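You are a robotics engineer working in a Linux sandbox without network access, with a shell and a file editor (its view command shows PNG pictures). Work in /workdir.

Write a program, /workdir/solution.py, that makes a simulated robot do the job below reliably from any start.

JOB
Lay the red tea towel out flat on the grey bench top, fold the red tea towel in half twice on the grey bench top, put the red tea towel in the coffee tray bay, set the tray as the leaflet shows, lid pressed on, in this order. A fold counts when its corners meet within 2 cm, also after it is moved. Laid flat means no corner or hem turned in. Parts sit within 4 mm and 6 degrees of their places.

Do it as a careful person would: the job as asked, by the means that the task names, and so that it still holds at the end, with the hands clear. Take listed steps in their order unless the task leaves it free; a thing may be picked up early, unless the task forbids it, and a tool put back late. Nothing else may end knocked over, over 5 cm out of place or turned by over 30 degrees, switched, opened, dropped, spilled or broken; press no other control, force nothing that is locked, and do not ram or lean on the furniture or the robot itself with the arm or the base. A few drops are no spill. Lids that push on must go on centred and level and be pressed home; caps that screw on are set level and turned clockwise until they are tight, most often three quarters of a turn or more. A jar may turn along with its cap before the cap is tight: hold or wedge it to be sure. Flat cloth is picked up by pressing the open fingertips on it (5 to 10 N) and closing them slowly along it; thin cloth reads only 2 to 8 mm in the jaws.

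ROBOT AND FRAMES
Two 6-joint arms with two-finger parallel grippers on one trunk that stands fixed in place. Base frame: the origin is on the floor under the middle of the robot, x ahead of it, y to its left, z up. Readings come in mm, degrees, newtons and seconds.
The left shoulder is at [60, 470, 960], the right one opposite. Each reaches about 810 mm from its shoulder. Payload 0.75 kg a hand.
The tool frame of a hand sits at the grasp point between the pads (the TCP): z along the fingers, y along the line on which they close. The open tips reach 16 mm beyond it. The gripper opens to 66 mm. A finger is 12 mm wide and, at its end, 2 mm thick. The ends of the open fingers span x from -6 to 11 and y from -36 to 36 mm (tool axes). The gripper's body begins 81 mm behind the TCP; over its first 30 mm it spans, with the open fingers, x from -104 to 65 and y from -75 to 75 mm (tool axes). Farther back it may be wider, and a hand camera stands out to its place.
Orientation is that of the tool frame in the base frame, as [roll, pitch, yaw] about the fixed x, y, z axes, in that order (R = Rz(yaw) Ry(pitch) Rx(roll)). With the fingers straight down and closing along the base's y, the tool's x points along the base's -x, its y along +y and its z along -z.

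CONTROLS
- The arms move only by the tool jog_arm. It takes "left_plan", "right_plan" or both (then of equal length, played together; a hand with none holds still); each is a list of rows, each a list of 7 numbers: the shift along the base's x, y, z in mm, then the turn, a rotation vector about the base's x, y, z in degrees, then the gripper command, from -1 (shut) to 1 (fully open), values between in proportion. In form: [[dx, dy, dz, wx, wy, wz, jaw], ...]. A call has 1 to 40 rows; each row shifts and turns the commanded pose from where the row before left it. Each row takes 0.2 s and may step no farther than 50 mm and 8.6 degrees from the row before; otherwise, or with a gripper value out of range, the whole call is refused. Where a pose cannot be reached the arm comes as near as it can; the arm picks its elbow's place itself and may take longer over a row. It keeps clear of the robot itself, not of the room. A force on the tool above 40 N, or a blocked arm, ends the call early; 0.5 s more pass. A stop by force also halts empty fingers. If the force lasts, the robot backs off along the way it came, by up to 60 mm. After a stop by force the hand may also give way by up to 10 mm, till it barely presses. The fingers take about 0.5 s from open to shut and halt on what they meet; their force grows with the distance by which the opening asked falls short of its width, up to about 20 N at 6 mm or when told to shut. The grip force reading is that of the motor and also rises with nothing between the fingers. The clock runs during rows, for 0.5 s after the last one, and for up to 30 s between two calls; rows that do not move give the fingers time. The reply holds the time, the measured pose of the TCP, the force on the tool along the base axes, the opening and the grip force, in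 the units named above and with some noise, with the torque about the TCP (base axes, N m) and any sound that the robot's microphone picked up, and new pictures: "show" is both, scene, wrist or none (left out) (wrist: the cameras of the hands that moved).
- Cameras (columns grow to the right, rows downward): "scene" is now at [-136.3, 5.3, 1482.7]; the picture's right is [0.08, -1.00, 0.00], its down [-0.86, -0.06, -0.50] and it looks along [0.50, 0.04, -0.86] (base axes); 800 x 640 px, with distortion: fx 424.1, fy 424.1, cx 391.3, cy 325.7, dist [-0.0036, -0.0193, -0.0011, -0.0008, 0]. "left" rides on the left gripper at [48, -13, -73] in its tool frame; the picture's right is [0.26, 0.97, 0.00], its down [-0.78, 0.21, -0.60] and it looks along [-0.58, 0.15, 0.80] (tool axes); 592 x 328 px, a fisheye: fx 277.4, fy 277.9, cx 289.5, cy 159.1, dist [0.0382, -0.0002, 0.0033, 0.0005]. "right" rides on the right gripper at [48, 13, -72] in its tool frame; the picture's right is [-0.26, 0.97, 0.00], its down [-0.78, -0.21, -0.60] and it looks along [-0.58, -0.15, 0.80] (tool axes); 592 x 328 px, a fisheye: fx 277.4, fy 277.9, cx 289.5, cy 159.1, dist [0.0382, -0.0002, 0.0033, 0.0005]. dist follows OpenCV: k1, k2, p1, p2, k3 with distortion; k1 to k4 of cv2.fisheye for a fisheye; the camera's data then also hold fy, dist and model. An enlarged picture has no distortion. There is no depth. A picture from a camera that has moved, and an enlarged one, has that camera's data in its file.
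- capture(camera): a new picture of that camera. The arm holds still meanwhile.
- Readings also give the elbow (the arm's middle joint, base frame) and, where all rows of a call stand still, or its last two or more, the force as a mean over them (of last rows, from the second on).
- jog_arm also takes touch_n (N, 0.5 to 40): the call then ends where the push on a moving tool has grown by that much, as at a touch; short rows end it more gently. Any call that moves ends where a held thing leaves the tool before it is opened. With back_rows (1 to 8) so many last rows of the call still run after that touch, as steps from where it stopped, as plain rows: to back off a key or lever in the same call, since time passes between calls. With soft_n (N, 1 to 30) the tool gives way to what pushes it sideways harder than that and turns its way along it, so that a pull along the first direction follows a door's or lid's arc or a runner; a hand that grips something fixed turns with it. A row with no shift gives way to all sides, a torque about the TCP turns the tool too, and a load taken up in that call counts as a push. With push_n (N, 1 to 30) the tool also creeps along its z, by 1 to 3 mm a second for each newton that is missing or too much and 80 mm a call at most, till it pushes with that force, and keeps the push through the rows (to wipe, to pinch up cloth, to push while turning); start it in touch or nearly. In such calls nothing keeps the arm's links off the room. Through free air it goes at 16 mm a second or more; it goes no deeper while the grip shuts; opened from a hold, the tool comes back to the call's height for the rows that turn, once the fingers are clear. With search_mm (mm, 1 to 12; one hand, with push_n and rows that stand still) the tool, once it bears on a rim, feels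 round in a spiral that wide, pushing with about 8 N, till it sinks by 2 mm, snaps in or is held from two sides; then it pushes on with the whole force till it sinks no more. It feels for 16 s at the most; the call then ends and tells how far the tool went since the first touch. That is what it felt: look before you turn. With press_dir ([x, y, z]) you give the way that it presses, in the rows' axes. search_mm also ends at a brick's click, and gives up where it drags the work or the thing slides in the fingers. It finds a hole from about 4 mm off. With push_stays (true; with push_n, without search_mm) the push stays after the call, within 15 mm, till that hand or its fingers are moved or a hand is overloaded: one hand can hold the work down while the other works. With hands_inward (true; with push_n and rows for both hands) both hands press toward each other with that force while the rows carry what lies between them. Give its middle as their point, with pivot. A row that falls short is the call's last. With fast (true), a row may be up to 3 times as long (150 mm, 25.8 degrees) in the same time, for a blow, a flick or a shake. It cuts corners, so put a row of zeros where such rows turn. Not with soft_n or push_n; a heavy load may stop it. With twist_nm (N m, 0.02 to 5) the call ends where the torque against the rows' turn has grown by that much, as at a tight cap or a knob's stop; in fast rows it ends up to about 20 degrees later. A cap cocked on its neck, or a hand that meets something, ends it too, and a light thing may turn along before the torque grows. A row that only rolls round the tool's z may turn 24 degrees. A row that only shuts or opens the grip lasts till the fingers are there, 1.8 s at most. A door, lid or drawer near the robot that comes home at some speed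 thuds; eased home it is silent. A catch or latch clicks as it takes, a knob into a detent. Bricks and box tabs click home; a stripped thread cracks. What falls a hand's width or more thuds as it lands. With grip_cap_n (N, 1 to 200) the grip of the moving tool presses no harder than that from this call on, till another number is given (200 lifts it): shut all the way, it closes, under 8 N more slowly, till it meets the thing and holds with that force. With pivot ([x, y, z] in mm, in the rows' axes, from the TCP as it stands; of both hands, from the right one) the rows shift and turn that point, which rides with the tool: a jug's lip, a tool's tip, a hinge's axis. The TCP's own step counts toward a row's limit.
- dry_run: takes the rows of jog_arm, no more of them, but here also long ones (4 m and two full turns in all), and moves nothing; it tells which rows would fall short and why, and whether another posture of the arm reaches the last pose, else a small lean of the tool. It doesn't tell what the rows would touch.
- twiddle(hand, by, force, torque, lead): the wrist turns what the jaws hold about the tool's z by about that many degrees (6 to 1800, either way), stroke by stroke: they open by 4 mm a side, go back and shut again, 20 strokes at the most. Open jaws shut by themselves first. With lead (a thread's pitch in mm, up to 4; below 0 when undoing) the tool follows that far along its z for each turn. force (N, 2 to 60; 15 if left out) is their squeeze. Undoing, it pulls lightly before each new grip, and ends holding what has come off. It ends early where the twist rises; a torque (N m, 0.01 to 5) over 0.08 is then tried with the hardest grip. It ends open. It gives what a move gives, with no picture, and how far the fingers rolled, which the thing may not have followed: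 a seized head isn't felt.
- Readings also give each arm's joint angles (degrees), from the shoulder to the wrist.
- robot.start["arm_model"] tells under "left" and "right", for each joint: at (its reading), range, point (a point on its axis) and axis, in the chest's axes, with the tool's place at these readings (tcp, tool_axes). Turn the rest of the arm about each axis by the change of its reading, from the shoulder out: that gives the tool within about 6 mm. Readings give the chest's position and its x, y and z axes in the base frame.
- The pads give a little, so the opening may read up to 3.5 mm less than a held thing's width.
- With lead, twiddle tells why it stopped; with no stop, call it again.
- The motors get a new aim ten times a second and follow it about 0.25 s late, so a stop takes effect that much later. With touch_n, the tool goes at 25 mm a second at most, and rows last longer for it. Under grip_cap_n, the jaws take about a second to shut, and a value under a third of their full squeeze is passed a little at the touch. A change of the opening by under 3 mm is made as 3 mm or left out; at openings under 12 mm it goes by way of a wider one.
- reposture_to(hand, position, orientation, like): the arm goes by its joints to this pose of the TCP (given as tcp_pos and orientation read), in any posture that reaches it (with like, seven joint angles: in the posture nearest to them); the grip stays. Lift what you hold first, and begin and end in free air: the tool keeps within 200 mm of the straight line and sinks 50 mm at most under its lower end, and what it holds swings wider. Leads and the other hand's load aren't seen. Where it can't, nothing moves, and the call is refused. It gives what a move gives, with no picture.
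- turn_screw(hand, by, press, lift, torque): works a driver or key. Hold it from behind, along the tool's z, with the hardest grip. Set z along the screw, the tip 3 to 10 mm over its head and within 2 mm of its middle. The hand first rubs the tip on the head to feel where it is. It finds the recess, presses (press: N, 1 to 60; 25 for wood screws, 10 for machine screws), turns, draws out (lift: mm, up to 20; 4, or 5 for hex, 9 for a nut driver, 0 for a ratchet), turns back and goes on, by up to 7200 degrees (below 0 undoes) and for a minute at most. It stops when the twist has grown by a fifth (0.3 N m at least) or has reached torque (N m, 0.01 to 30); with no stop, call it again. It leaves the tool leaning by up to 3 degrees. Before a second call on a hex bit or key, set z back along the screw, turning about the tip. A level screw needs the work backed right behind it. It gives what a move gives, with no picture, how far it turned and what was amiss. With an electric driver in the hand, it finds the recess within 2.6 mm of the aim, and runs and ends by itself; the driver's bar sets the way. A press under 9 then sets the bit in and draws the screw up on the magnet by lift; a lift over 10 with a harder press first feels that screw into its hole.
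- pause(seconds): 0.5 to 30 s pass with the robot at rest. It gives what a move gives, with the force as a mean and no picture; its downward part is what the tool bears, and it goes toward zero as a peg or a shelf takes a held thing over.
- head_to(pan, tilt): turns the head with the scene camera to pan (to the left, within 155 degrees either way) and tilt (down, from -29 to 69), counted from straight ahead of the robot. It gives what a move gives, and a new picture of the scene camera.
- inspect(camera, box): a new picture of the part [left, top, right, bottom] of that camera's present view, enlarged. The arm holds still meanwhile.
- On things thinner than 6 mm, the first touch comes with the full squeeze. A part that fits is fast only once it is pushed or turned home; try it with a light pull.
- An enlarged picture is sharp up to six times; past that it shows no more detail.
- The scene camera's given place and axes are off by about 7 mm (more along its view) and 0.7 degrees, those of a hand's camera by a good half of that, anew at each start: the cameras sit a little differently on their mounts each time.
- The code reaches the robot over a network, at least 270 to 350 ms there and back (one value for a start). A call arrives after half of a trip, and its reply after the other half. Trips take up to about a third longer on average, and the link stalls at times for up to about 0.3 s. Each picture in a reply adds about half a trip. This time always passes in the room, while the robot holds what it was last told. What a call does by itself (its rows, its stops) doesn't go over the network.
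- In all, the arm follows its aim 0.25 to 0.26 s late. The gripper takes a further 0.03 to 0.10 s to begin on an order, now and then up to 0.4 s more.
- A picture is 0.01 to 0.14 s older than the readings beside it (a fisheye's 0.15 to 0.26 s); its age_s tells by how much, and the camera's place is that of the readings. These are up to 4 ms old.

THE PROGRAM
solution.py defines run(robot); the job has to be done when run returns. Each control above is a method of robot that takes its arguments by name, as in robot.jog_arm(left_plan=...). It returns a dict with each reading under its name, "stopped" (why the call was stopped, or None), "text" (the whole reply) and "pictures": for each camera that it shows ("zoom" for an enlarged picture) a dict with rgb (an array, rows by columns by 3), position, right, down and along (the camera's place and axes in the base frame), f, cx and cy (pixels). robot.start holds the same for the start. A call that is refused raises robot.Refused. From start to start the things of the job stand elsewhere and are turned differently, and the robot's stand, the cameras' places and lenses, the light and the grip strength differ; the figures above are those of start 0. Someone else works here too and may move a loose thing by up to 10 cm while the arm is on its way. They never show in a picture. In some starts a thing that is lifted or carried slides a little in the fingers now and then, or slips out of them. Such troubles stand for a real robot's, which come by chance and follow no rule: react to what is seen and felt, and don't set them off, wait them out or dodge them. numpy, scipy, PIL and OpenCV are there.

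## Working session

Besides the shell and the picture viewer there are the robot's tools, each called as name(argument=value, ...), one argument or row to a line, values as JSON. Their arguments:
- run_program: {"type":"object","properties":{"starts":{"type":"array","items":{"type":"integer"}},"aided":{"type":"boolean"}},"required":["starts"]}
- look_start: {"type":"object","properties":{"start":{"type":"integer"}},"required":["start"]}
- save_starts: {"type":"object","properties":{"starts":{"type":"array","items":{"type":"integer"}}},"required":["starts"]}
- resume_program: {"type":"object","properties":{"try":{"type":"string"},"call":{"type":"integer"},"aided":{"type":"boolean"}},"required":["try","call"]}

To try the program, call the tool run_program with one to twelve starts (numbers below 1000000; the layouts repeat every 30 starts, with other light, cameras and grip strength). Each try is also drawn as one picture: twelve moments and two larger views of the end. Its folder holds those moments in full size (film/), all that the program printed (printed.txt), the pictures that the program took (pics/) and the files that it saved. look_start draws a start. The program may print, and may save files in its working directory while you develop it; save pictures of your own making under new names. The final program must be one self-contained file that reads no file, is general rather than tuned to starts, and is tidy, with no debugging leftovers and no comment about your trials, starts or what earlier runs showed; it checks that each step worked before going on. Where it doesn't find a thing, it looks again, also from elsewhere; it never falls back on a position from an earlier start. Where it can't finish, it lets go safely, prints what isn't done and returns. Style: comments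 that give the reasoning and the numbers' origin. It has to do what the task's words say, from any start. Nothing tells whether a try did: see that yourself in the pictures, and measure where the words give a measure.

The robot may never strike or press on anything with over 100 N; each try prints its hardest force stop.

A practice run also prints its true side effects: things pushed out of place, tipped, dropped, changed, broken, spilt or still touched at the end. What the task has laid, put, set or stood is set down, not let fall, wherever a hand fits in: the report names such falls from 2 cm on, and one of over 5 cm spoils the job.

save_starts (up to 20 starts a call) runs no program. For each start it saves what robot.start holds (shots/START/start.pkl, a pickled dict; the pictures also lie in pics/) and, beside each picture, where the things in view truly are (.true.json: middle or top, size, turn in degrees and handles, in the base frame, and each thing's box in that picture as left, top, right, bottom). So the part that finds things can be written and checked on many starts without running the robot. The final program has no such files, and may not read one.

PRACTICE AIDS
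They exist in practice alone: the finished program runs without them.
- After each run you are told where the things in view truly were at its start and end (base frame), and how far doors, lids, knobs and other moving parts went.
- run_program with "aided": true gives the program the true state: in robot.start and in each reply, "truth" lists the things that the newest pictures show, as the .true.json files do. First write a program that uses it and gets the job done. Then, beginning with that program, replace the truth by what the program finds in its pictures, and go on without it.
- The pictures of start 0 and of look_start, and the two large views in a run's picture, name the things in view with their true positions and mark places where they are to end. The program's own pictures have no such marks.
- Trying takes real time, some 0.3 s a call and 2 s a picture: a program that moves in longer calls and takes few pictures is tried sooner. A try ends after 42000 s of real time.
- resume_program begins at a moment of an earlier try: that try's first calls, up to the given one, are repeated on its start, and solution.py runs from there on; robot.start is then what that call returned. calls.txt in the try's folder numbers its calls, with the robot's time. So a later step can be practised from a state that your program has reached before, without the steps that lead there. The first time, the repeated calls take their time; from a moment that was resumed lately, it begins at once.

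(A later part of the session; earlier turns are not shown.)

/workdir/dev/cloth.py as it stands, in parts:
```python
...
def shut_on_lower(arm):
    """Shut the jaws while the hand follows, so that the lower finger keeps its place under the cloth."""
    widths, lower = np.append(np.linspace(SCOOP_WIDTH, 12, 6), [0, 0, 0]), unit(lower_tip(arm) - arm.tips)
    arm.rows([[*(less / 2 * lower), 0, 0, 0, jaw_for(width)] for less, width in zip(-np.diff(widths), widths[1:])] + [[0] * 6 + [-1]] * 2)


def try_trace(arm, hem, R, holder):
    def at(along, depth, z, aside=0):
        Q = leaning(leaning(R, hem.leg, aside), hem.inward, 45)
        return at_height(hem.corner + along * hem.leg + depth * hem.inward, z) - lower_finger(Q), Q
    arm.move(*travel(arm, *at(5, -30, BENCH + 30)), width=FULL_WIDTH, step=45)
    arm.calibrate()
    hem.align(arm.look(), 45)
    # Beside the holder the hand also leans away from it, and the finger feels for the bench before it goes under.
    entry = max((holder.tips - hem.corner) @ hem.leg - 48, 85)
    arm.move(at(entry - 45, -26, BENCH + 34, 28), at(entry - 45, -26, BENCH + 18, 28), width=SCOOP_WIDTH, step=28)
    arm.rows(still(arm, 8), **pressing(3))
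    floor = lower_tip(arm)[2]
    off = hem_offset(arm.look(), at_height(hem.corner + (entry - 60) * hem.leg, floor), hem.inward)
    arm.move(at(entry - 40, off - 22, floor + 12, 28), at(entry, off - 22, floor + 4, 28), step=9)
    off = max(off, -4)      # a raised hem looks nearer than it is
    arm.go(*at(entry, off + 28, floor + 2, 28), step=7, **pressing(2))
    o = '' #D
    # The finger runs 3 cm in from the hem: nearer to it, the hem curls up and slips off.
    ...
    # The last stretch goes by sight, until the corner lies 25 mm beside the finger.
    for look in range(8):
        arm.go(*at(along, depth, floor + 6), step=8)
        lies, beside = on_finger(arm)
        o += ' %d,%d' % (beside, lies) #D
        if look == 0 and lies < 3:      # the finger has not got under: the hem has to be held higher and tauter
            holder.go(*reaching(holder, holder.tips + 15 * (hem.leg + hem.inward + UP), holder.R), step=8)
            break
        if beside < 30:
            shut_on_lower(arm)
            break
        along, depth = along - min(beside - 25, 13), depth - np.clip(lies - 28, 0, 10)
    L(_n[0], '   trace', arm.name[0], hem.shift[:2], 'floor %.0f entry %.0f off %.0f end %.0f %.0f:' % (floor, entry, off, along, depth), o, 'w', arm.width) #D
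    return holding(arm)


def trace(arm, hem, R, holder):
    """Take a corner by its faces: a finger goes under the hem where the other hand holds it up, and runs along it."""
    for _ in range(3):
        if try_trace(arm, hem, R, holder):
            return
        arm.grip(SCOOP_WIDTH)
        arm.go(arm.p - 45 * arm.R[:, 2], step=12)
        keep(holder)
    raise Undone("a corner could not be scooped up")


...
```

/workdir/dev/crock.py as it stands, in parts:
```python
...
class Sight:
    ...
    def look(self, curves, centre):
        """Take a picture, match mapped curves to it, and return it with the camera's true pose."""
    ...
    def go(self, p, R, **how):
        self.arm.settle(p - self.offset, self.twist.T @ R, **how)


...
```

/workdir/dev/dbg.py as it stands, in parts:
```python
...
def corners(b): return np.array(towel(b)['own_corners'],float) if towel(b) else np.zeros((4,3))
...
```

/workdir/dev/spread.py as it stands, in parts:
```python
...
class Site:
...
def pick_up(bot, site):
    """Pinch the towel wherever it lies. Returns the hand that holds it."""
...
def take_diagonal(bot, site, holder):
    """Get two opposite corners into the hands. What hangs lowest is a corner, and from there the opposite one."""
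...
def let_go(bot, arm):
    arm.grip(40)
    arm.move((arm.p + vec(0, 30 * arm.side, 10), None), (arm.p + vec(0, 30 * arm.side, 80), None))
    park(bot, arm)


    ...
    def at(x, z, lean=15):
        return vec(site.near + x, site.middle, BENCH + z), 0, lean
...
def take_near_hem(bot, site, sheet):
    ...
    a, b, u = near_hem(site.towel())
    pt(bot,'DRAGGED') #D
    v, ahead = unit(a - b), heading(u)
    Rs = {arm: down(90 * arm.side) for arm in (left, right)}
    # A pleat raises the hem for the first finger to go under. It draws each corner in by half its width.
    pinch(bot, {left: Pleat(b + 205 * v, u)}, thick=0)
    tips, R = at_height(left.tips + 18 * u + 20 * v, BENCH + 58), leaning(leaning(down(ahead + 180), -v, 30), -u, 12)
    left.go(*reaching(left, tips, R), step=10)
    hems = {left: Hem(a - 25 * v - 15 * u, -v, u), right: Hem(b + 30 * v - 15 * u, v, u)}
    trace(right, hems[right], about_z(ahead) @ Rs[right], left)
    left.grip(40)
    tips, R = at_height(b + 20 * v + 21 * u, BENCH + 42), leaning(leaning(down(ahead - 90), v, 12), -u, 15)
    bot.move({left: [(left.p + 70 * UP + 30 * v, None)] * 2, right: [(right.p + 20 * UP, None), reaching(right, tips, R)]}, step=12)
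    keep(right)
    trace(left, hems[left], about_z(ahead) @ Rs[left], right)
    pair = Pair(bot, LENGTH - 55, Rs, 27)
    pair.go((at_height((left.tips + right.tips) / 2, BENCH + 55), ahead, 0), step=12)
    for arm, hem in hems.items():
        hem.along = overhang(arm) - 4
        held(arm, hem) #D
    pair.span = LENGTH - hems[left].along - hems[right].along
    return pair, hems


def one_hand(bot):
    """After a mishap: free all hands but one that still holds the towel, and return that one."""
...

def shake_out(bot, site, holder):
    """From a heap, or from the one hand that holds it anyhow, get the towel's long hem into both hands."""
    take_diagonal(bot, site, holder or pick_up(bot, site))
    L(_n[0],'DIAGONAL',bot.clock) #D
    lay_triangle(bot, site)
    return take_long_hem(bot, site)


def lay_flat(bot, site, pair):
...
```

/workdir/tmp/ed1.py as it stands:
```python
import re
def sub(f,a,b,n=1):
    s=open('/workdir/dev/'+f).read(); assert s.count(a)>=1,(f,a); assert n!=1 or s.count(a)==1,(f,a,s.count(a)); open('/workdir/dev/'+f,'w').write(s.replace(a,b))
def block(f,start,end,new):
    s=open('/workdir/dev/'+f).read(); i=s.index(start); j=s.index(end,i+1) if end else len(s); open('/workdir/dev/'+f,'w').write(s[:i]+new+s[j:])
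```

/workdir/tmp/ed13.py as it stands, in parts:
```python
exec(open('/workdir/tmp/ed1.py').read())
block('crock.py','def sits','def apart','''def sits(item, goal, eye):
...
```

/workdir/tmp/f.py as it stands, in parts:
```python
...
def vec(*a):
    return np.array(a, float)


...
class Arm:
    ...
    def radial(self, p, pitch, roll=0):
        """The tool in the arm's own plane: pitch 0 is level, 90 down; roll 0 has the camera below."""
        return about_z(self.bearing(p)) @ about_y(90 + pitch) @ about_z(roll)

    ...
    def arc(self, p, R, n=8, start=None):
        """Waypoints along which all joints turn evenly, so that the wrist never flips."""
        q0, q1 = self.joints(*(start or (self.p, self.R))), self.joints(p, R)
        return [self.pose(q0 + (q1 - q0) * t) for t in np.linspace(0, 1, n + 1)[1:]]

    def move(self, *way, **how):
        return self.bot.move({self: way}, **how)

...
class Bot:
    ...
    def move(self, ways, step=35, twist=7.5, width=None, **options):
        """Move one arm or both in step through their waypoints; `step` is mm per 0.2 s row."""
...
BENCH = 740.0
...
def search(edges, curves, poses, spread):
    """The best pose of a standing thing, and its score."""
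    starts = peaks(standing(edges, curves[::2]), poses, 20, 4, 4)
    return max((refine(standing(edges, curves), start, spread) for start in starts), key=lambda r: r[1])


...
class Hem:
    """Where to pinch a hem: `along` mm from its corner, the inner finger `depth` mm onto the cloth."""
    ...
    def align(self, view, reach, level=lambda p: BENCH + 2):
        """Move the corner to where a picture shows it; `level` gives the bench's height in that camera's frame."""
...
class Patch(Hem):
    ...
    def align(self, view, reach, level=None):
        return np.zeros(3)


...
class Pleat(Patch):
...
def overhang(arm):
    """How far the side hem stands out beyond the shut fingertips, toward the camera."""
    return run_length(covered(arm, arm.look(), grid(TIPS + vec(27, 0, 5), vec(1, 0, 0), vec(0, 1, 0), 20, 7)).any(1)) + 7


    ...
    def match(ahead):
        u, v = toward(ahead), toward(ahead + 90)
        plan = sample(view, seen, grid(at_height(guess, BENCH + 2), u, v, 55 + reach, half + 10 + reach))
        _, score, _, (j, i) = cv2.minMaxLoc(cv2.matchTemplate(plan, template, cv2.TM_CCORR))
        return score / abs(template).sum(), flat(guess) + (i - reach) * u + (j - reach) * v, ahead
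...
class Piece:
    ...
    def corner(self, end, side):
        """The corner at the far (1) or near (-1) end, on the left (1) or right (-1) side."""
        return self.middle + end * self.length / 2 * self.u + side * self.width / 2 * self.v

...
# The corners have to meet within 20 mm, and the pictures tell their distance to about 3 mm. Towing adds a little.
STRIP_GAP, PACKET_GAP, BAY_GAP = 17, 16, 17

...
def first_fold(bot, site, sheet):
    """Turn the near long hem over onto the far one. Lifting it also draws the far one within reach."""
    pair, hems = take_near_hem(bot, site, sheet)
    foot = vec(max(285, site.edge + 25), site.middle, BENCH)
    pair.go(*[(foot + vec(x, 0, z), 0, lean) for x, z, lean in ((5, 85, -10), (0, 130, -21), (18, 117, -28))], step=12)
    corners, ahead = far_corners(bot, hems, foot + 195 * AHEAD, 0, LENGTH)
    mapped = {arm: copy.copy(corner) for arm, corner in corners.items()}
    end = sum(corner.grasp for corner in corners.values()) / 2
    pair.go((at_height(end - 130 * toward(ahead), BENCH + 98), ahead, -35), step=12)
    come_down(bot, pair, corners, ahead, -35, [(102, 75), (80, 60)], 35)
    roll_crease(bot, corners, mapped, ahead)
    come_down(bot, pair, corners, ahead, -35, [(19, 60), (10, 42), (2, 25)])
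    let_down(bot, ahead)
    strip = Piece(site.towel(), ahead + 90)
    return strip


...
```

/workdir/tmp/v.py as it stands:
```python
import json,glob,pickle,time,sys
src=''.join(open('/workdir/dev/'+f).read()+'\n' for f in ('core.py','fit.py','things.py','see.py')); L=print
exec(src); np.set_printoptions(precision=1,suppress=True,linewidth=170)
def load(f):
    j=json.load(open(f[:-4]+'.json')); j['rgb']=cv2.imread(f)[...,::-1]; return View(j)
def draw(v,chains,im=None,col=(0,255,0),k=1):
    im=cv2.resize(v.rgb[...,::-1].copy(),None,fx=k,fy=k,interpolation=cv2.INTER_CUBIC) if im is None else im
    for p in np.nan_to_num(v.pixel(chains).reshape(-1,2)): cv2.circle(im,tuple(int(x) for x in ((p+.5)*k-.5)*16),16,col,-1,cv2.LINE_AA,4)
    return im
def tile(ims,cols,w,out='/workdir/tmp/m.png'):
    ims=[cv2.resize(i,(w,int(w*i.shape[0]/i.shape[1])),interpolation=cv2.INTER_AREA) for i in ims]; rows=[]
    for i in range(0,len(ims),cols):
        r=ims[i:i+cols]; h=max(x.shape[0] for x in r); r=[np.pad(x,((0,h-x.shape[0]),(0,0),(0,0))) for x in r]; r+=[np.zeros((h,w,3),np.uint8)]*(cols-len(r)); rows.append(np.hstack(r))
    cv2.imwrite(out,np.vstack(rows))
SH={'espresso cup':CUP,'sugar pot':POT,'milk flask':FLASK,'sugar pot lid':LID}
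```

```bash
cd /workdir; cat tmp/lc.py; cat tmp/ck.py; cat final.sh bp.sh
```

```text
# lc.py cols RUNsS:call,call ... the picture taken by that call number (or the last one before it)
exec(open('/workdir/tmp/v.py').read())
import re
ims=[]; cols=int(sys.argv[1]); w=min(1500//cols,600)
for a in sys.argv[2:]:
    d,ps=a.split(':'); D=glob.glob('/workdir/runs/'+(d.replace('s','_start') if 's' in d else d+'_*'))[0]
    F=sorted(glob.glob(D+'/pics/*.png'),key=lambda f:int(f.split('/')[-1].split('_')[0])); F=[f for f in F if not f.split('/')[-1].startswith('000')]
    C=[int(l.split()[0].strip(':.')) for l in open(D+'/calls.txt') if re.search('capture|inspect|head_to',l)]
    C=C[-len(F):]
    for p in ps.split(','):
        k=max(i for i,c in enumerate(C) if c<=int(p)); f=F[k]; im=cv2.imread(f)
        if im.shape[1]==592: im=im[:,90:500]
        im=cv2.resize(im,(w,int(w*.8)),interpolation=cv2.INTER_AREA)
        im=(255*(im/255.)**.8).astype(np.uint8); cv2.putText(im,'%s c%d %s'%(d,C[k],f.split('/')[-1][:-4]),(3,14),0,.45,(0,255,255),1); ims.append(im)
tile(ims,cols,w)
import sys,glob,pickle
sys.path.insert(0,'/workdir/tmp')
from f import *
exec(open('/workdir/tmp/v.py').read())
ims=[]
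for a in sys.argv[2:]:
    d,ps=a.split(':')
    for p in ps.split(','):
        vd,C,c,u,w=pickle.load(open('/workdir/runs/%s/check%03d.pkl'%(d.replace('s','_start'),int(p)),'rb')); v=View.__new__(View); v.__dict__=vd
        im=v.rgb[...,::-1].copy()
        for q in v.pixel(C): cv2.circle(im,tuple(int(x) for x in q),4,(0,255,0),1)
        cv2.circle(im,tuple(int(x) for x in v.pixel(c)),4,(255,0,0),2)
        cv2.putText(im,d+' '+p,(3,24),0,.9,(0,255,255),2); ims.append(im)
n=int(sys.argv[1]); tile(ims,n,1500//n)
#!/bin/bash
# builds the final file without debug lines -> $1
cd /workdir; python3 - "$1" <<'P'
import sys
parts=[open('dev/%s.py'%n).read() for n in 'head core fit things see cloth spread fold crock main'.split()]
s=parts[0]+'\n\n\n'.join('\n'.join(l for l in p.split('\n') if not l.rstrip().endswith('#D')).strip('\n') for p in parts[1:])+'\n'
open(sys.argv[1],'w').write(s)
P
python3 -m py_compile $1 && wc $1; python3 tmp/names.py $1
cd /workdir; echo "PARAMS=dict($2)" > dev/params.py; ./b.sh dev/core.py dev/fit.py dev/things.py dev/see.py dev/cloth.py dev/spread.py dev/fold.py dev/crock.py dev/dbg.py dev/sites.py dev/params.py dev/$1.py dev/wrap.py
```

```bash
cd /workdir; for s in 19:477 24:515 17:122; do d=runs/168_start${s%:*}; echo "## $s"; grep -v "torque grew" $d/log.txt | grep -B14 "^${s#*:} UNDONE" | sed -E 's/ +/ /g' | cut -c1-150; done
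```

```text
## 19:477
434 DIAGONAL 835.6
441 triangle t=853 342,38,1 547,-261,39 389,-108,1 547,211,52 top 59 open 0.52
 tip [337.8 36.2] ang 94 blunt 1 d 344 shows 1.00
 tip [ 385.4 -110. ] ang 93 blunt 1 d 346 shows 0.36
 l shift [ 1.9 -9. ] level 1.4 z 741
 STOP 457 stopped in row 6 (left hand): the held thing left the tool; the commanded pose is now the measured o
 HOLD l a22 d26 w 0.4 f 0 (24 -1 -18)
 l shift [ 0.7 -14. ] level 2.3 z 742
 HOLD l a22 d28 w 2.0 f 22 (11 4 17)
473 LONG HEM 924.0
 BITE l 18 4 16 14 292
 BITE r 78 -2 19 11 229
 STOP 477 stopped in row 6 (right hand): the held thing left the tool; the commanded pose is now the measured 
 widths [2.0, 0.2]
477 UNDONE t=933 the towel left the fingers 
## 24:515
419 UNDONE t=781 the corners do not meet 
 r shift [0. 0.] level 2.9 z 746
 HOLD r a0 d47 w 3.1 f 16 (-16 -51 1)
465 catch l [ 382.8 -0.2 1176.4] len 284 w 1.7 true d [ 53. 76. 306. 309.]
490 catch r [ 359.2 -47. 1076.5] len 409 w 1.7 true d [ 37. 214. 368. 439.]
490 DIAGONAL 908.6
497 triangle t=926 391,-73,2 529,249,73 394,133,1 532,-206,32 top 73 open 0.47
 tip [411.7 146.6] ang 92 blunt 2 d 357 shows 0.98
 tip [413.1 -61.6] ang 94 blunt 2 d 342 shows 0.71
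 l shift [-15.4 -36.7] level 2.1 z 742
 HOLD l a22 d26 w 2.0 f 5 (7 21 -20)
513 LONG HEM 965.0
 STOP 515 stopped in row 6 (left hand): the held thing left the tool; the commanded pose is now the measured o
 widths [0.3, 1.7]
515 UNDONE t=972 the towel left the fingers 
## 17:122
scene [436.4 -58.3 -0. -15.6] 0.65
leaflet 0.45
site [436.4 -58.3 -0. ] [ 658.6 -142.1 -0.4] 0.5 edge 216 aside 545 near 297 middle 14
 l shift [0. 0.] level -0.9 z 743
 HOLD l a0 d47 w 4.1 f 33 (-19 -9 8)
41 catch r [ 372.9 -7.9 1249.9] len 90 w 3.4 true d [ 25. 75. 87. 120.]
 STOP 42 stopped in row 27 (left hand): the arm was blocked; the commanded pose is now the measured one
49 tray w 5.8
 tray 0.71 [437.4 462.5 -0.1]
 tray seen [437.4 462.5 -0.1]
85 catch l [ 320.8 22.9 1118.5] len 361 w 0.0 true d [ 55. 273. 278. 374.]
115 catch l [ 337.9 24.2 1128.4] len 355 w 1.3 true d [ 62. 272. 276. 394.]
 widths [0.0]
122 UNDONE t=210 the towel left the fingers 
```

```bash
cd /workdir; for s in 18 26; do echo "## $s"; grep -E "catch|UNDONE|DIAGONAL" runs/168_start$s/log.txt | sed -E 's/ +/ /g' | cut -c1-110; done
```

```text
## 18
47 catch r [ 341.5 12.2 1175.3] len 164 w 2.4 true d [120. 142. 178. 191.]
87 catch l [ 421.4 30.6 1216.3] len 253 w 0.0 true d [ 26. 81. 247. 283.]
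115 catch l [ 339.5 25.4 1187.6] len 269 w 0.0 true d [ 24. 85. 249. 299.]
143 catch l [ 329.5 64.2 1200.1] len 275 w 0.0 true d [ 27. 82. 241. 293.]
171 catch l [ 368.9 102.5 1188.5] len 277 w 0.0 true d [ 27. 83. 243. 295.]
173 UNDONE t=253 two opposite corners could not be caught 
205 catch l [ 374.3 102.4 1171.7] len 291 w 0.0 true d [ 28. 85. 244. 296.]
232 UNDONE t=328 the hanging towel is not in sight 
263 UNDONE t=371 the hanging towel is not in sight 
297 catch l [ 378. 64.9 1211. ] len 262 w 0.0 true d [ 29. 83. 237. 293.]
327 catch l [ 384.6 36.7 1198. ] len 262 w 0.0 true d [ 28. 87. 243. 298.]
357 catch l [ 462.5 16.8 1220. ] len 251 w 0.0 true d [ 29. 83. 237. 293.]
387 catch l [ 392.2 101.7 1176.5] len 282 w 0.0 true d [ 28. 86. 241. 297.]
389 UNDONE t=525 two opposite corners could not be caught 
423 catch l [ 449.5 38. 1208.9] len 256 w 0.0 true d [ 29. 84. 239. 295.]
453 catch l [ 428.3 41.2 1177.2] len 268 w 0.0 true d [ 27. 88. 245. 301.]
481 catch l [ 437. 74.5 1204. ] len 260 w 0.0 true d [ 29. 83. 236. 295.]
509 catch l [ 456.2 -3.6 1197.6] len 257 w 1.2 true d [ 28. 87. 244. 278.]
534 catch r [365.1 56.4 995.5] len 483 w 1.8 true d [ 20. 300. 409. 512.]
534 DIAGONAL 717.8
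671 UNDONE t=1001 a corner could not be scooped up 
697 catch l [ 375.2 32.8 1078.9] len 403 w 1.6 true d [ 20. 254. 319. 425.]
697 DIAGONAL 1047.3
735 UNDONE t=1133 the near hem does not lie free 
783 catch r [ 385.3 -41.6 1131.8] len 219 w 1.8 true d [201. 213. 239. 249.]
808 catch l [ 339.1 1.1 1054.5] len 425 w 1.8 true d [ 27. 243. 354. 446.]
808 DIAGONAL 1261.2
## 26
40 catch r [ 368.6 -50.9 1128.7] len 282 w 2.3 true d [ 84. 171. 261. 286.]
75 catch l [ 320. -80.7 1064. ] len 418 w 1.8 true d [ 40. 211. 360. 436.]
75 DIAGONAL 151.1
294 UNDONE t=592 the first fold is askew 
357 catch l [ 327. -44.7 1176.1] len 161 w 4.0 true d [173. 174. 175. 177.]
380 catch r [ 367.9 64.7 1140.1] len 341 w 0.0 true d [ 21. 37. 357. 361.]
402 catch r [ 358.8 -41.2 1122.9] len 359 w 0.0 true d [ 15. 32. 368. 370.]
422 catch r [ 351.8 -10.1 1136.1] len 344 w 7.7 true d [ 26. 41. 321. 354.]
445 catch l [ 373.6 2.6 1123.6] len 358 w 2.6 true d [ 14. 30. 374. 376.]
474 catch r [ 385.8 -45.9 1119.7] len 366 w 3.4 true d [ 41. 42. 369. 376.]
499 catch l [ 367.3 -19.2 1121. ] len 361 w 4.4 true d [ 27. 46. 356. 371.]
524 catch r [ 394.9 -42. 1127.7] len 357 w 0.0 true d [ 55. 62. 375. 387.]
546 catch r [ 375.3 -50.9 1126.6] len 364 w 0.0 true d [ 55. 60. 380. 393.]
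568 catch r [ 357.3 -48.3 1126.1] len 354 w 0.0 true d [ 55. 62. 365. 377.]
592 catch r [ 419.4 44.6 1124.1] len 355 w 1.8 true d [ 55. 61. 373. 381.]
596 UNDONE t=1130 two opposite corners could not be caught 
620 catch l [ 337.3 -11.4 1094. ] len 385 w 6.8 true d [ 43. 54. 354. 391.]
647 catch r [ 371. -81.4 1133.6] len 353 w 0.0 true d [ 26. 33. 361. 367.]
669 catch r [ 384.2 46. 1136.5] len 351 w 6.6 true d [ 31. 31. 358. 371.]
692 catch l [ 291.6 -52.4 1019.5] len 464 w 2.0 true d [ 12. 298. 380. 491.]
692 DIAGONAL 1310.7
```

```bash
cd /workdir; grep -nE "inspect|capture" runs/168_start18/calls.txt | sed -n '14,40p' | cut -c1-90; python3 tmp/lc.py 4 168s18:62,66,70,74,82,91,119,147 && echo ok
```

```text
38:38 67.7 s capture
40:40 69.1 s capture
42:42 70.5 s capture
44:44 72.3 s capture
61:61 114.9 s inspect
66:66 127.9 s inspect
70:70 134.3 s capture
72:72 136.0 s capture
74:74 137.6 s capture
76:76 139.3 s capture
78:78 141.2 s capture
80:80 142.6 s capture
82:82 144.2 s capture
84:84 146.0 s capture
92:92 158.9 s inspect
96:96 165.1 s capture
98:98 166.9 s capture
100:100 168.5 s capture
102:102 170.3 s capture
104:104 171.9 s capture
106:106 173.6 s capture
108:108 175.4 s capture
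110:110 177.2 s capture
112:112 178.8 s capture
120:120 192.7 s inspect
124:124 198.5 s capture
126:126 200.1 s capture
ok
```

View /workdir/tmp/m.png

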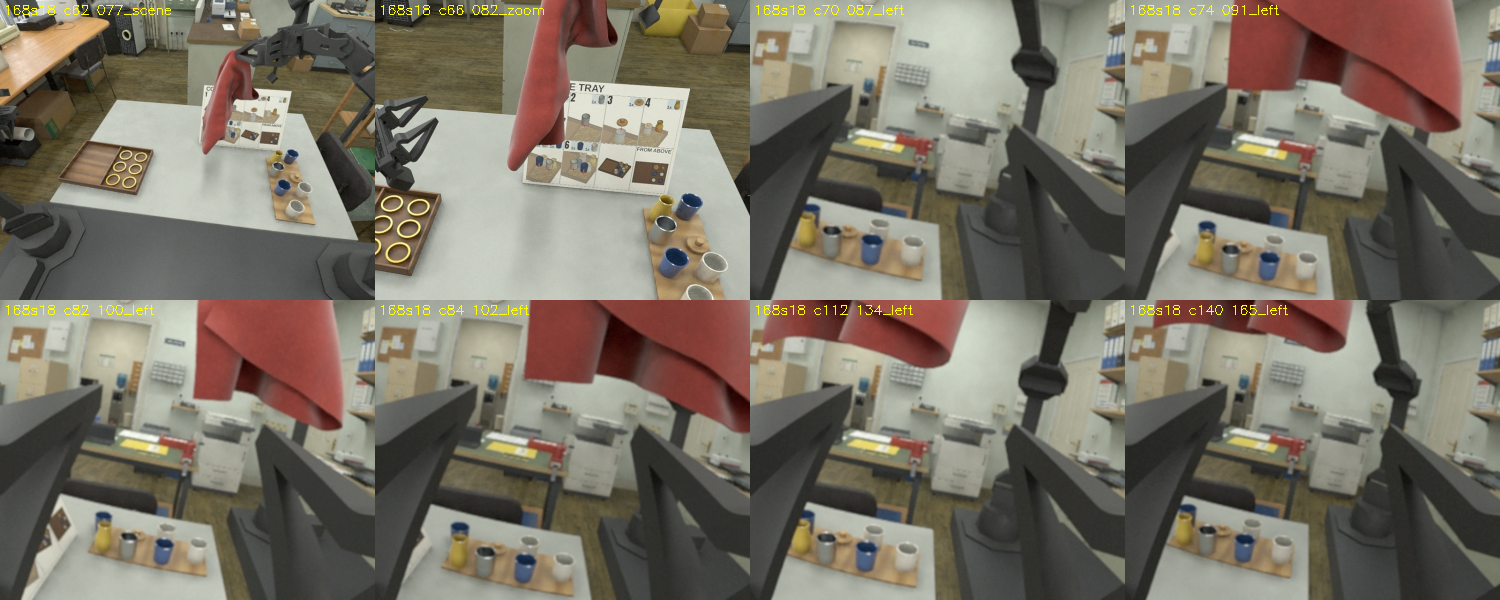

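```bash
cd /workdir; cat > tmp/stg.py <<'E'
import glob,re,sys,collections
R=collections.defaultdict(list)
for run in sys.argv[1:]:
  for d in sorted(glob.glob('runs/%s_*'%run)):
    T={int(l.split()[0]):float(l.split()[1]) for l in open(d+'/calls.txt') if l[0].isdigit()}
    last=('START',0)
    for l in open(d+'/log.txt'):
        m=re.match(r'(\d+) +(DIAGONAL|LONG HEM|SHEET|NEAR HEM|HELD 1|FOLD1|HELD 2|FOLD2|HELD 3|STOWED|UNDONE t=\d+ .*)',l)
        if not m: continue
        k=re.sub(r'UNDONE t=\d+ ','X ',m[2]).strip()[:26]; t=T.get(int(m[1]),0)
        R[last[0],k].append(round(t-last[1])); last=(k,t)
for k in sorted(R): print(k[0],'->',k[1],len(R[k]),sorted(R[k]) if len(R[k])<9 or k[1]=='DIAGONAL' else 'med %d'%sorted(R[k])[len(R[k])//2])
E
python3 tmp/stg.py 166 167 168
```

```text
DIAGONAL -> DIAGONAL 3 [65, 70, 173]
DIAGONAL -> LONG HEM 76 med 61
DIAGONAL -> X no tip of the triangle l 8 [19, 19, 19, 19, 19, 19, 19, 19]
FOLD1 -> HELD 2 23 med 88
FOLD1 -> SHEET 2 [76, 81]
FOLD1 -> X the first fold is askew 5 [1, 1, 1, 1, 1]
FOLD2 -> HELD 3 6 [80, 80, 80, 81, 83, 85]
FOLD2 -> X the corners do not meet 14 med 0
HELD 1 -> FOLD1 35 med 38
HELD 2 -> FOLD2 23 med 44
HELD 3 -> STOWED 4 [29, 29, 30, 30]
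HELD 3 -> X the fold came apart on t 1 [30]
LONG HEM -> DIAGONAL 1 [90]
LONG HEM -> SHEET 73 med 31
LONG HEM -> X the towel left the finge 2 [7, 9]
NEAR HEM -> SHEET 25 med 30
SHEET -> DIAGONAL 9 [129, 132, 163, 164, 235, 238, 242, 290, 348]
SHEET -> HELD 1 35 med 136
SHEET -> NEAR HEM 26 med 135
SHEET -> X a corner could not be sc 9 med 154
SHEET -> X the near hem does not li 7 [0, 0, 0, 0, 0, 0, 0]
START -> DIAGONAL 33 [144, 148, 149, 149, 150, 151, 151, 152, 152, 153, 153, 154, 154, 156, 157, 161, 179, 180, 185, 186, 187, 192, 199, 205, 206, 208, 214, 218, 219, 231, 231, 247, 253]
START -> X the towel left the finge 1 [211]
START -> X two opposite corners cou 2 [254, 362]
X a corner could not be sc -> DIAGONAL 8 [46, 95, 95, 99, 125, 178, 194, 209]
X a corner could not be sc -> X two opposite corners cou 1 [230]
X no tip of the triangle l -> DIAGONAL 7 [48, 48, 48, 49, 49, 51, 75]
X the corners do not meet -> DIAGONAL 12 [126, 126, 127, 128, 131, 157, 158, 164, 187, 263, 268, 469]
X the corners do not meet -> X two opposite corners cou 1 [182]
X the first fold is askew -> DIAGONAL 3 [132, 133, 133]
X the first fold is askew -> X two opposite corners cou 1 [536]
X the fold came apart on t -> DIAGONAL 1 [200]
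X the hanging towel is not -> X the hanging towel is not 1 [43]
X the hanging towel is not -> X two opposite corners cou 1 [154]
X the near hem does not li -> DIAGONAL 4 [127, 131, 132, 134]
X the near hem does not li -> X the towel left the finge 2 [107, 114]
X the towel left the finge -> DIAGONAL 5 [48, 49, 138, 170, 177]
X two opposite corners cou -> DIAGONAL 4 [42, 158, 180, 192]
X two opposite corners cou -> X the hanging towel is not 1 [75]
X two opposite corners cou -> X the towel left the finge 1 [65]
```

```bash
cd /workdir; python3 - <<'E'
import glob,re,collections,numpy as np
S=collections.Counter(); A=collections.defaultdict(list); E=collections.defaultdict(list)
for d in sorted(glob.glob('runs/16[78]_*')):
    prev=None;k=0
    for l in open(d+'/log.txt'):
        m=re.search(r'trace (\w) (\[.*?\]).*entry (\d+).* w ([\d.]+)',l)
        if m:
            k=k+1 if prev==(m[1],False) else 1
            ok=float(m[4])<10 and float(m[4])>.3; S[m[1],k,ok]+=1; prev=(m[1],ok) if k<3 else None
            if k==1: E[m[1]].append([int(m[3]),*map(float,m[2][1:-1].split())])
            else: print(d[-7:],k,re.sub(' +',' ',l.strip())[:120])
        m=re.search(r'HOLD (\w) a(\d+) d24 .*?\((\S+) (\S+) (\S+)\)',l)
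        if m: A[m[1]].append([float(x) for x in m.groups()[1:]])
print(sorted(S.items()))
for k in A: a=np.array(A[k]); print(k,len(a),a.mean(0).round(1),a.std(0).round(1),np.corrcoef(a[:,0],a[:,1])[0,1].round(2),np.percentile(a[:,0],[5,50,95]))
for k in E: a=np.array(E[k]); print(k,a.mean(0).round(),a.std(0).round())
E
```

```text
start13 2 510 trace r [-30. 1.] floor 748 entry 127 off -4 end 23 30: 40,0 40,0 40,0 24,0 w 0.0
start13 3 532 trace r [-37. 5.] floor 789 entry 123 off -4 end 10 30: 40,0 40,0 40,0 40,0 26,0 w 0.0
start16 2 692 trace r [-32. 2.9] floor 742 entry 127 off 1 end 23 31: 40,0 40,0 40,0 22,7 w 1.9
_start2 2 196 trace r [-45.8 32.3] floor 756 entry 98 off -4 end 49 30: 40,0 18,3 w 0.0
_start2 3 218 trace r [-41.6 58.3] floor 799 entry 85 off -4 end 10 30: 40,2 40,2 40,4 40,8 24,4 w 0.0
_start2 2 429 trace r [-43.3 28.6] floor 786 entry 103 off -4 end 10 30: 40,21 40,24 40,23 40,18 23,21 w 0.0
_start2 3 451 trace r [-42.3 32.6] floor 799 entry 98 off -4 end 10 30: 40,0 40,6 40,3 40,12 26,4 w 0.0
_start3 2 625 trace r [-20. 7.] floor 743 entry 123 off 8 end 43 33: 40,19 31,23 27,16 w 0.0
_start3 3 645 trace r [-33. 8.] floor 742 entry 121 off 8 end 30 33: 40,25 40,27 31,0 25,6 w 0.0
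_start5 2 226 trace l [-7.8 31.1] floor 744 entry 335 off 13 end 10 34: 40,23 40,23 40,15 40,14 26,18 w 2.0
_start6 2 348 trace l [-22. 5.9] floor 744 entry 310 off 29 end 18 33: 40,31 40,30 40,25 30,24 26,25 w 1.8
_start7 2 280 trace r [-21.7 37.2] floor 749 entry 93 off -4 end 23 30: 40,0 40,0 40,0 24,0 w 0.0
_start7 3 300 trace r [-33.7 38.2] floor 762 entry 92 off -4 end 38 30: 40,0 31,0 30,0 26,0 w 0.0
start17 2 398 trace r [26.6 60.8] floor 750 entry 103 off -4 end 62 30: 40,2 w 66.1
start17 3 412 trace r [42.8 82.6] floor 749 entry 96 off -4 end 62 30: 40,0 w 66.1
start17 2 577 trace r [ 2.4 34. ] floor 749 entry 114 off -4 end 62 30: 40,0 w 64.1
start17 3 597 trace r [12.8 60.8] floor 749 entry 99 off -4 end 23 30: 40,4 40,3 40,1 13,1 w 0.0
start18 2 655 trace l [-38. 14.1] floor 754 entry 320 off 35 end 23 40: 40,11 40,0 40,0 27,0 w 0.0
start18 3 669 trace l [-39. 13.1] floor 789 entry 319 off 31 end 62 39: 40,0 w 63.8
start18 2 918 trace l [-18.7 19.3] floor 745 entry 305 off 34 end 62 40: 40,0 w 66.0
start21 2 596 trace r [25.4 23.6] floor 741 entry 124 off -4 end -3 20: 40,43 40,22 40,2 40,0 40,0 26,0 w 0.0
start21 3 616 trace r [29. -1.5] floor 739 entry 149 off -4 end 23 30: 40,16 40,11 40,12 27,0 w 2.0
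start21 2 644 trace l [ 2.4 22. ] floor 746 entry 337 off -4 end 62 30: 40,0 w 65.5
start21 3 658 trace l [19.1 8.7] floor 746 entry 340 off 35 end 62 40: 40,0 w 65.5
start23 2 339 trace l [-16. 18.] floor 741 entry 316 off 35 end 28 33: 40,33 40,28 33,30 28,21 w 1.7
start28 2 747 trace r [-13. 34.] floor 743 entry 128 off -4 end 43 30: 40,22 31,19 28,19 w 1.6
[(('l', 1, False), 6), (('l', 1, True), 47), (('l', 2, False), 3), (('l', 2, True), 3), (('l', 3, False), 2), (('r', 1, False), 10), (('r', 1, True), 56), (('r', 2, False), 8), (('r', 2, True), 2), (('r', 3, False), 7), (('r', 3, True), 1)]
l 50 [20.7  9.2 -2.1 26.6] [ 6.3 10.   4.8  8.8] 0.64 [11.35 21.5  29.  ]
r 50 [22.4 14.3 -1.1 30.6] [ 7.  13.   4.3 10.2] 0.64 [10.8  22.   33.55]
r [128. -10.  13.] [19. 14. 20.]
l [302.  -6.   1.] [14. 11. 12.]
```

```bash
cd /workdir; for f in cloth fold spread see; do cp dev/$f.py dev/${f}_168.py; done; cat > tmp/ed2.py <<'E'
exec(open('/workdir/tmp/ed1.py').read())
# trace
sub('cloth.py','def try_trace(arm, hem, R, holder):','def try_trace(arm, hem, R, holder, entry):')
sub('cloth.py','''    hem.align(arm.look(), 45)
''','''    hem.align(arm.look(), 55)
    hem.corner[0] = max(hem.corner[0], 325)     # any nearer, the leaning hand would meet the platform
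''')
sub('cloth.py','''    entry = max((holder.tips - hem.corner) @ hem.leg - 48, 85)
''','')
sub('cloth.py','''    # Beside the holder the hand also leans away from it, and the finger feels for the bench before it goes under.
''','''    # Beside the holder the hand also leans away from it, and the finger feels for the bench before it goes under.
    entry = min(entry, (holder.tips - hem.corner) @ hem.leg - 25)
''')
sub('cloth.py','''        if beside < 30:
            shut_on_lower(arm)
''','''        if beside < 30:
            if lies > 33:
                arm.go(*at(along, depth - (lies - 28), floor + 6), step=8)
            shut_on_lower(arm)
''')
sub('cloth.py','''def trace(arm, hem, R, holder):
    """Take a corner by its faces: a finger goes under the hem where the other hand holds it up, and runs along it."""
    for _ in range(3):
        if try_trace(arm, hem, R, holder):''','''def trace(arm, hem, R, holder, entry):
    """Take a corner by its faces. A finger goes under the hem `entry` mm from it, where the holder raises it, and runs along."""
    for _ in range(2):
        if try_trace(arm, hem, R, holder, entry):''')
sub('spread.py','Hem(b + 30 * v - 15 * u, v, u)','Hem(b + 42 * v - 15 * u, v, u)')
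sub('spread.py','@ Rs[right], left)','@ Rs[right], left, 140)')
sub('spread.py','@ Rs[left], right)','@ Rs[left], right, 300)')
sub('spread.py','''        hem.along = overhang(arm) - 4
''','''        hem.along = 22 + 0.7 * (overhang(arm) - 26)     # a hem that flares looks longer, and one that curls shorter
''')
sub('fold.py','''    mapped = {arm: copy.copy(corner) for arm, corner in corners.items()}
''','''    mapped = {arm: copy.copy(corner) for arm, corner in corners.items()}
    # The upper layer takes the inner way round the second fold and gains 1 cm by that, so it is laid short by half of it.
    corners[bot.right].along += 8
    corners[bot.left].along -= 3
''')
sub('fold.py','STRIP_GAP, PACKET_GAP, BAY_GAP = 17, 16, 17','STRIP_GAP, PACKET_GAP, BAY_GAP = 18, 20, 17\nSTRIP_GAP, PACKET_GAP, BAY_GAP = 30, 45, 99 #D')
# a hold that yields no corner is given up
sub('spread.py','''    take_diagonal(bot, site, holder or pick_up(bot, site))
''','''    try:
        take_diagonal(bot, site, holder or pick_up(bot, site))
    except Undone:
        put_down(bot, site, one_hand(bot))      # it hangs doubled, or with no corner at the bottom
        raise
''')
sub('spread.py','''def shake_out(''','''def put_down(bot, site, holder):
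    """Trail the hanging towel out on the free bench, to be picked up by another spot."""
    if holder and site.is_clear:
        high, low = vec(380, site.middle - 40 * holder.side, 1300), vec(400, site.middle + 120 * holder.side, BENCH + 45)
        way = [(p, holder.radial(p, pitch)) for p, pitch in zip(np.linspace(high, low, 6), np.linspace(20, 70, 6))]
        holder.move(*holder.arc(*way[0]), *way[1:], step=25)
        let_go(bot, holder)


def shake_out(''')
E
python3 tmp/ed2.py; sed -n 1,60p dev/crock.py; grep -n "inspect" dev/{fit,things,crock}.py; ls runs/168_start22/pics | grep zoom | head -3; python3 -c "
import cv2;print(cv2.imread('runs/168_start22/pics/'+sorted(f for f in __import__('os').listdir('runs/168_start22/pics') if 'zoom.png' in f)[-1]).shape)"
```

```text
# ---------------------------------------------------------------------------
# Setting the tray
# ---------------------------------------------------------------------------

# How far below its top the fingertips reach on each shape, its width there, and the opening that clears it.
GRIPS = {CUP: (25, 53, 66), POT: (25, 50, 66), FLASK: (23, 38, 60), LID: (12, 18, 40)}
TRAY_VIEW = -18, 50     # the head's pan and tilt that take in tray, board and leaflet


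def hand_balls(width):
    """Balls (x, y, z, radius) in tool axes that cover the fingers, the body, the camera and its housing."""
    fingers = [(4, side * (width / 2 + out), z, r) for side in (-1, 1)
               for out, z, r in ((1, 12, 4), (3, -4, 7), (7, -25, 11), (14, -50, 16))]
    return vec(*fingers, (0, 50, -100, 26), (0, -50, -100, 26), (52, 13, -78, 18), (-85, 0, -115, 32), (-45, 0, -110, 28))


def clearance(arm, p, R, width, items, leaflet):
    """The least gap between the hand and the crockery, the leaflet, or the robot's own platform and turntable."""
    balls = hand_balls(width)
    centres = p + balls[:, :3] @ R.T
    sheet = (centres - at_height(leaflet, BENCH)) @ about_z(leaflet[2])
    gaps = [np.maximum(centres[:, 0] - PLATFORM[0], centres[:, 2] - PLATFORM[1]),
            np.hypot(*(centres - arm.shoulder)[:, :2].T) - 125,
            np.maximum(sheet @ np.cross(LEAFLET_SLOPE, vec(0, 1, 0)), abs(sheet[:, 1]) - 210)]
    for item in items:
        above = (centres - item.top) @ item.axis
        aside = np.linalg.norm(np.cross(centres - item.top, item.axis), axis=1) - item.shape.radius
        gaps.append(np.where(above > 0, np.hypot(above, aside.clip(0)), aside))
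    return float((np.min(gaps, 0) - balls[:, 3]).min())


def grip_pose(item, side, lean):
    """The fingers on either side of a thing's top, leaning toward the camera's side so that it looks straight in."""
    R = turn(np.cross(UP, item.axis), item.tilt) @ leaning(down(side), toward(side), lean)
    half = GRIPS[item.shape][0] / 2
    return item.top - half * item.axis - R @ (TIPS - vec(0, 0, half)), R


def plan_grip(arm, item, goal, others, leaflet):
    """One lean for both taking and setting down, and the camera's side for each, leaving the most room."""
    def choices(thing, lean, width):
        for off in (-100, -80, -60, -40, -20, 20, 40, 60, 80, 100):
            side = arm.bearing(thing.top) + off
            p, R = grip_pose(thing, side, lean)
            if all(arm.reaches(p + shift, R) for shift in (25 * toward(side - off), 70 * UP)):
                yield min(clearance(arm, p, R, width, others, leaflet), 9) - 0.01 * abs(off), side, off
    _, width, opening = GRIPS[item.shape]
    plans = [(take + put - 0.05 * abs(lean - 20) - (a * b < 0), lean, first, second)
             for lean in range(0, 41, 5) for puts in [list(choices(goal, lean, width + 9))]
             for take, first, a in choices(item, lean, opening) for put, second, b in puts]
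    L('   plan',np.array(max(plans)) if plans else None) #D
    return max(plans)[1:] if plans else None


def take(arm, item, side, lean):
    """Grip a piece of crockery. Returns it in tool axes, or None if it was not there or not caught."""
    _, width, opening = GRIPS[item.shape]
    p, R = grip_pose(item, side, lean)
    high = 65 * item.axis + 10 * toward(side)
    arm.move(*travel(arm, p + high, R, 900), width=FULL_WIDTH, step=45)
003_zoom.json
003_zoom.png
006_zoom.json
(640, 800, 3)
```

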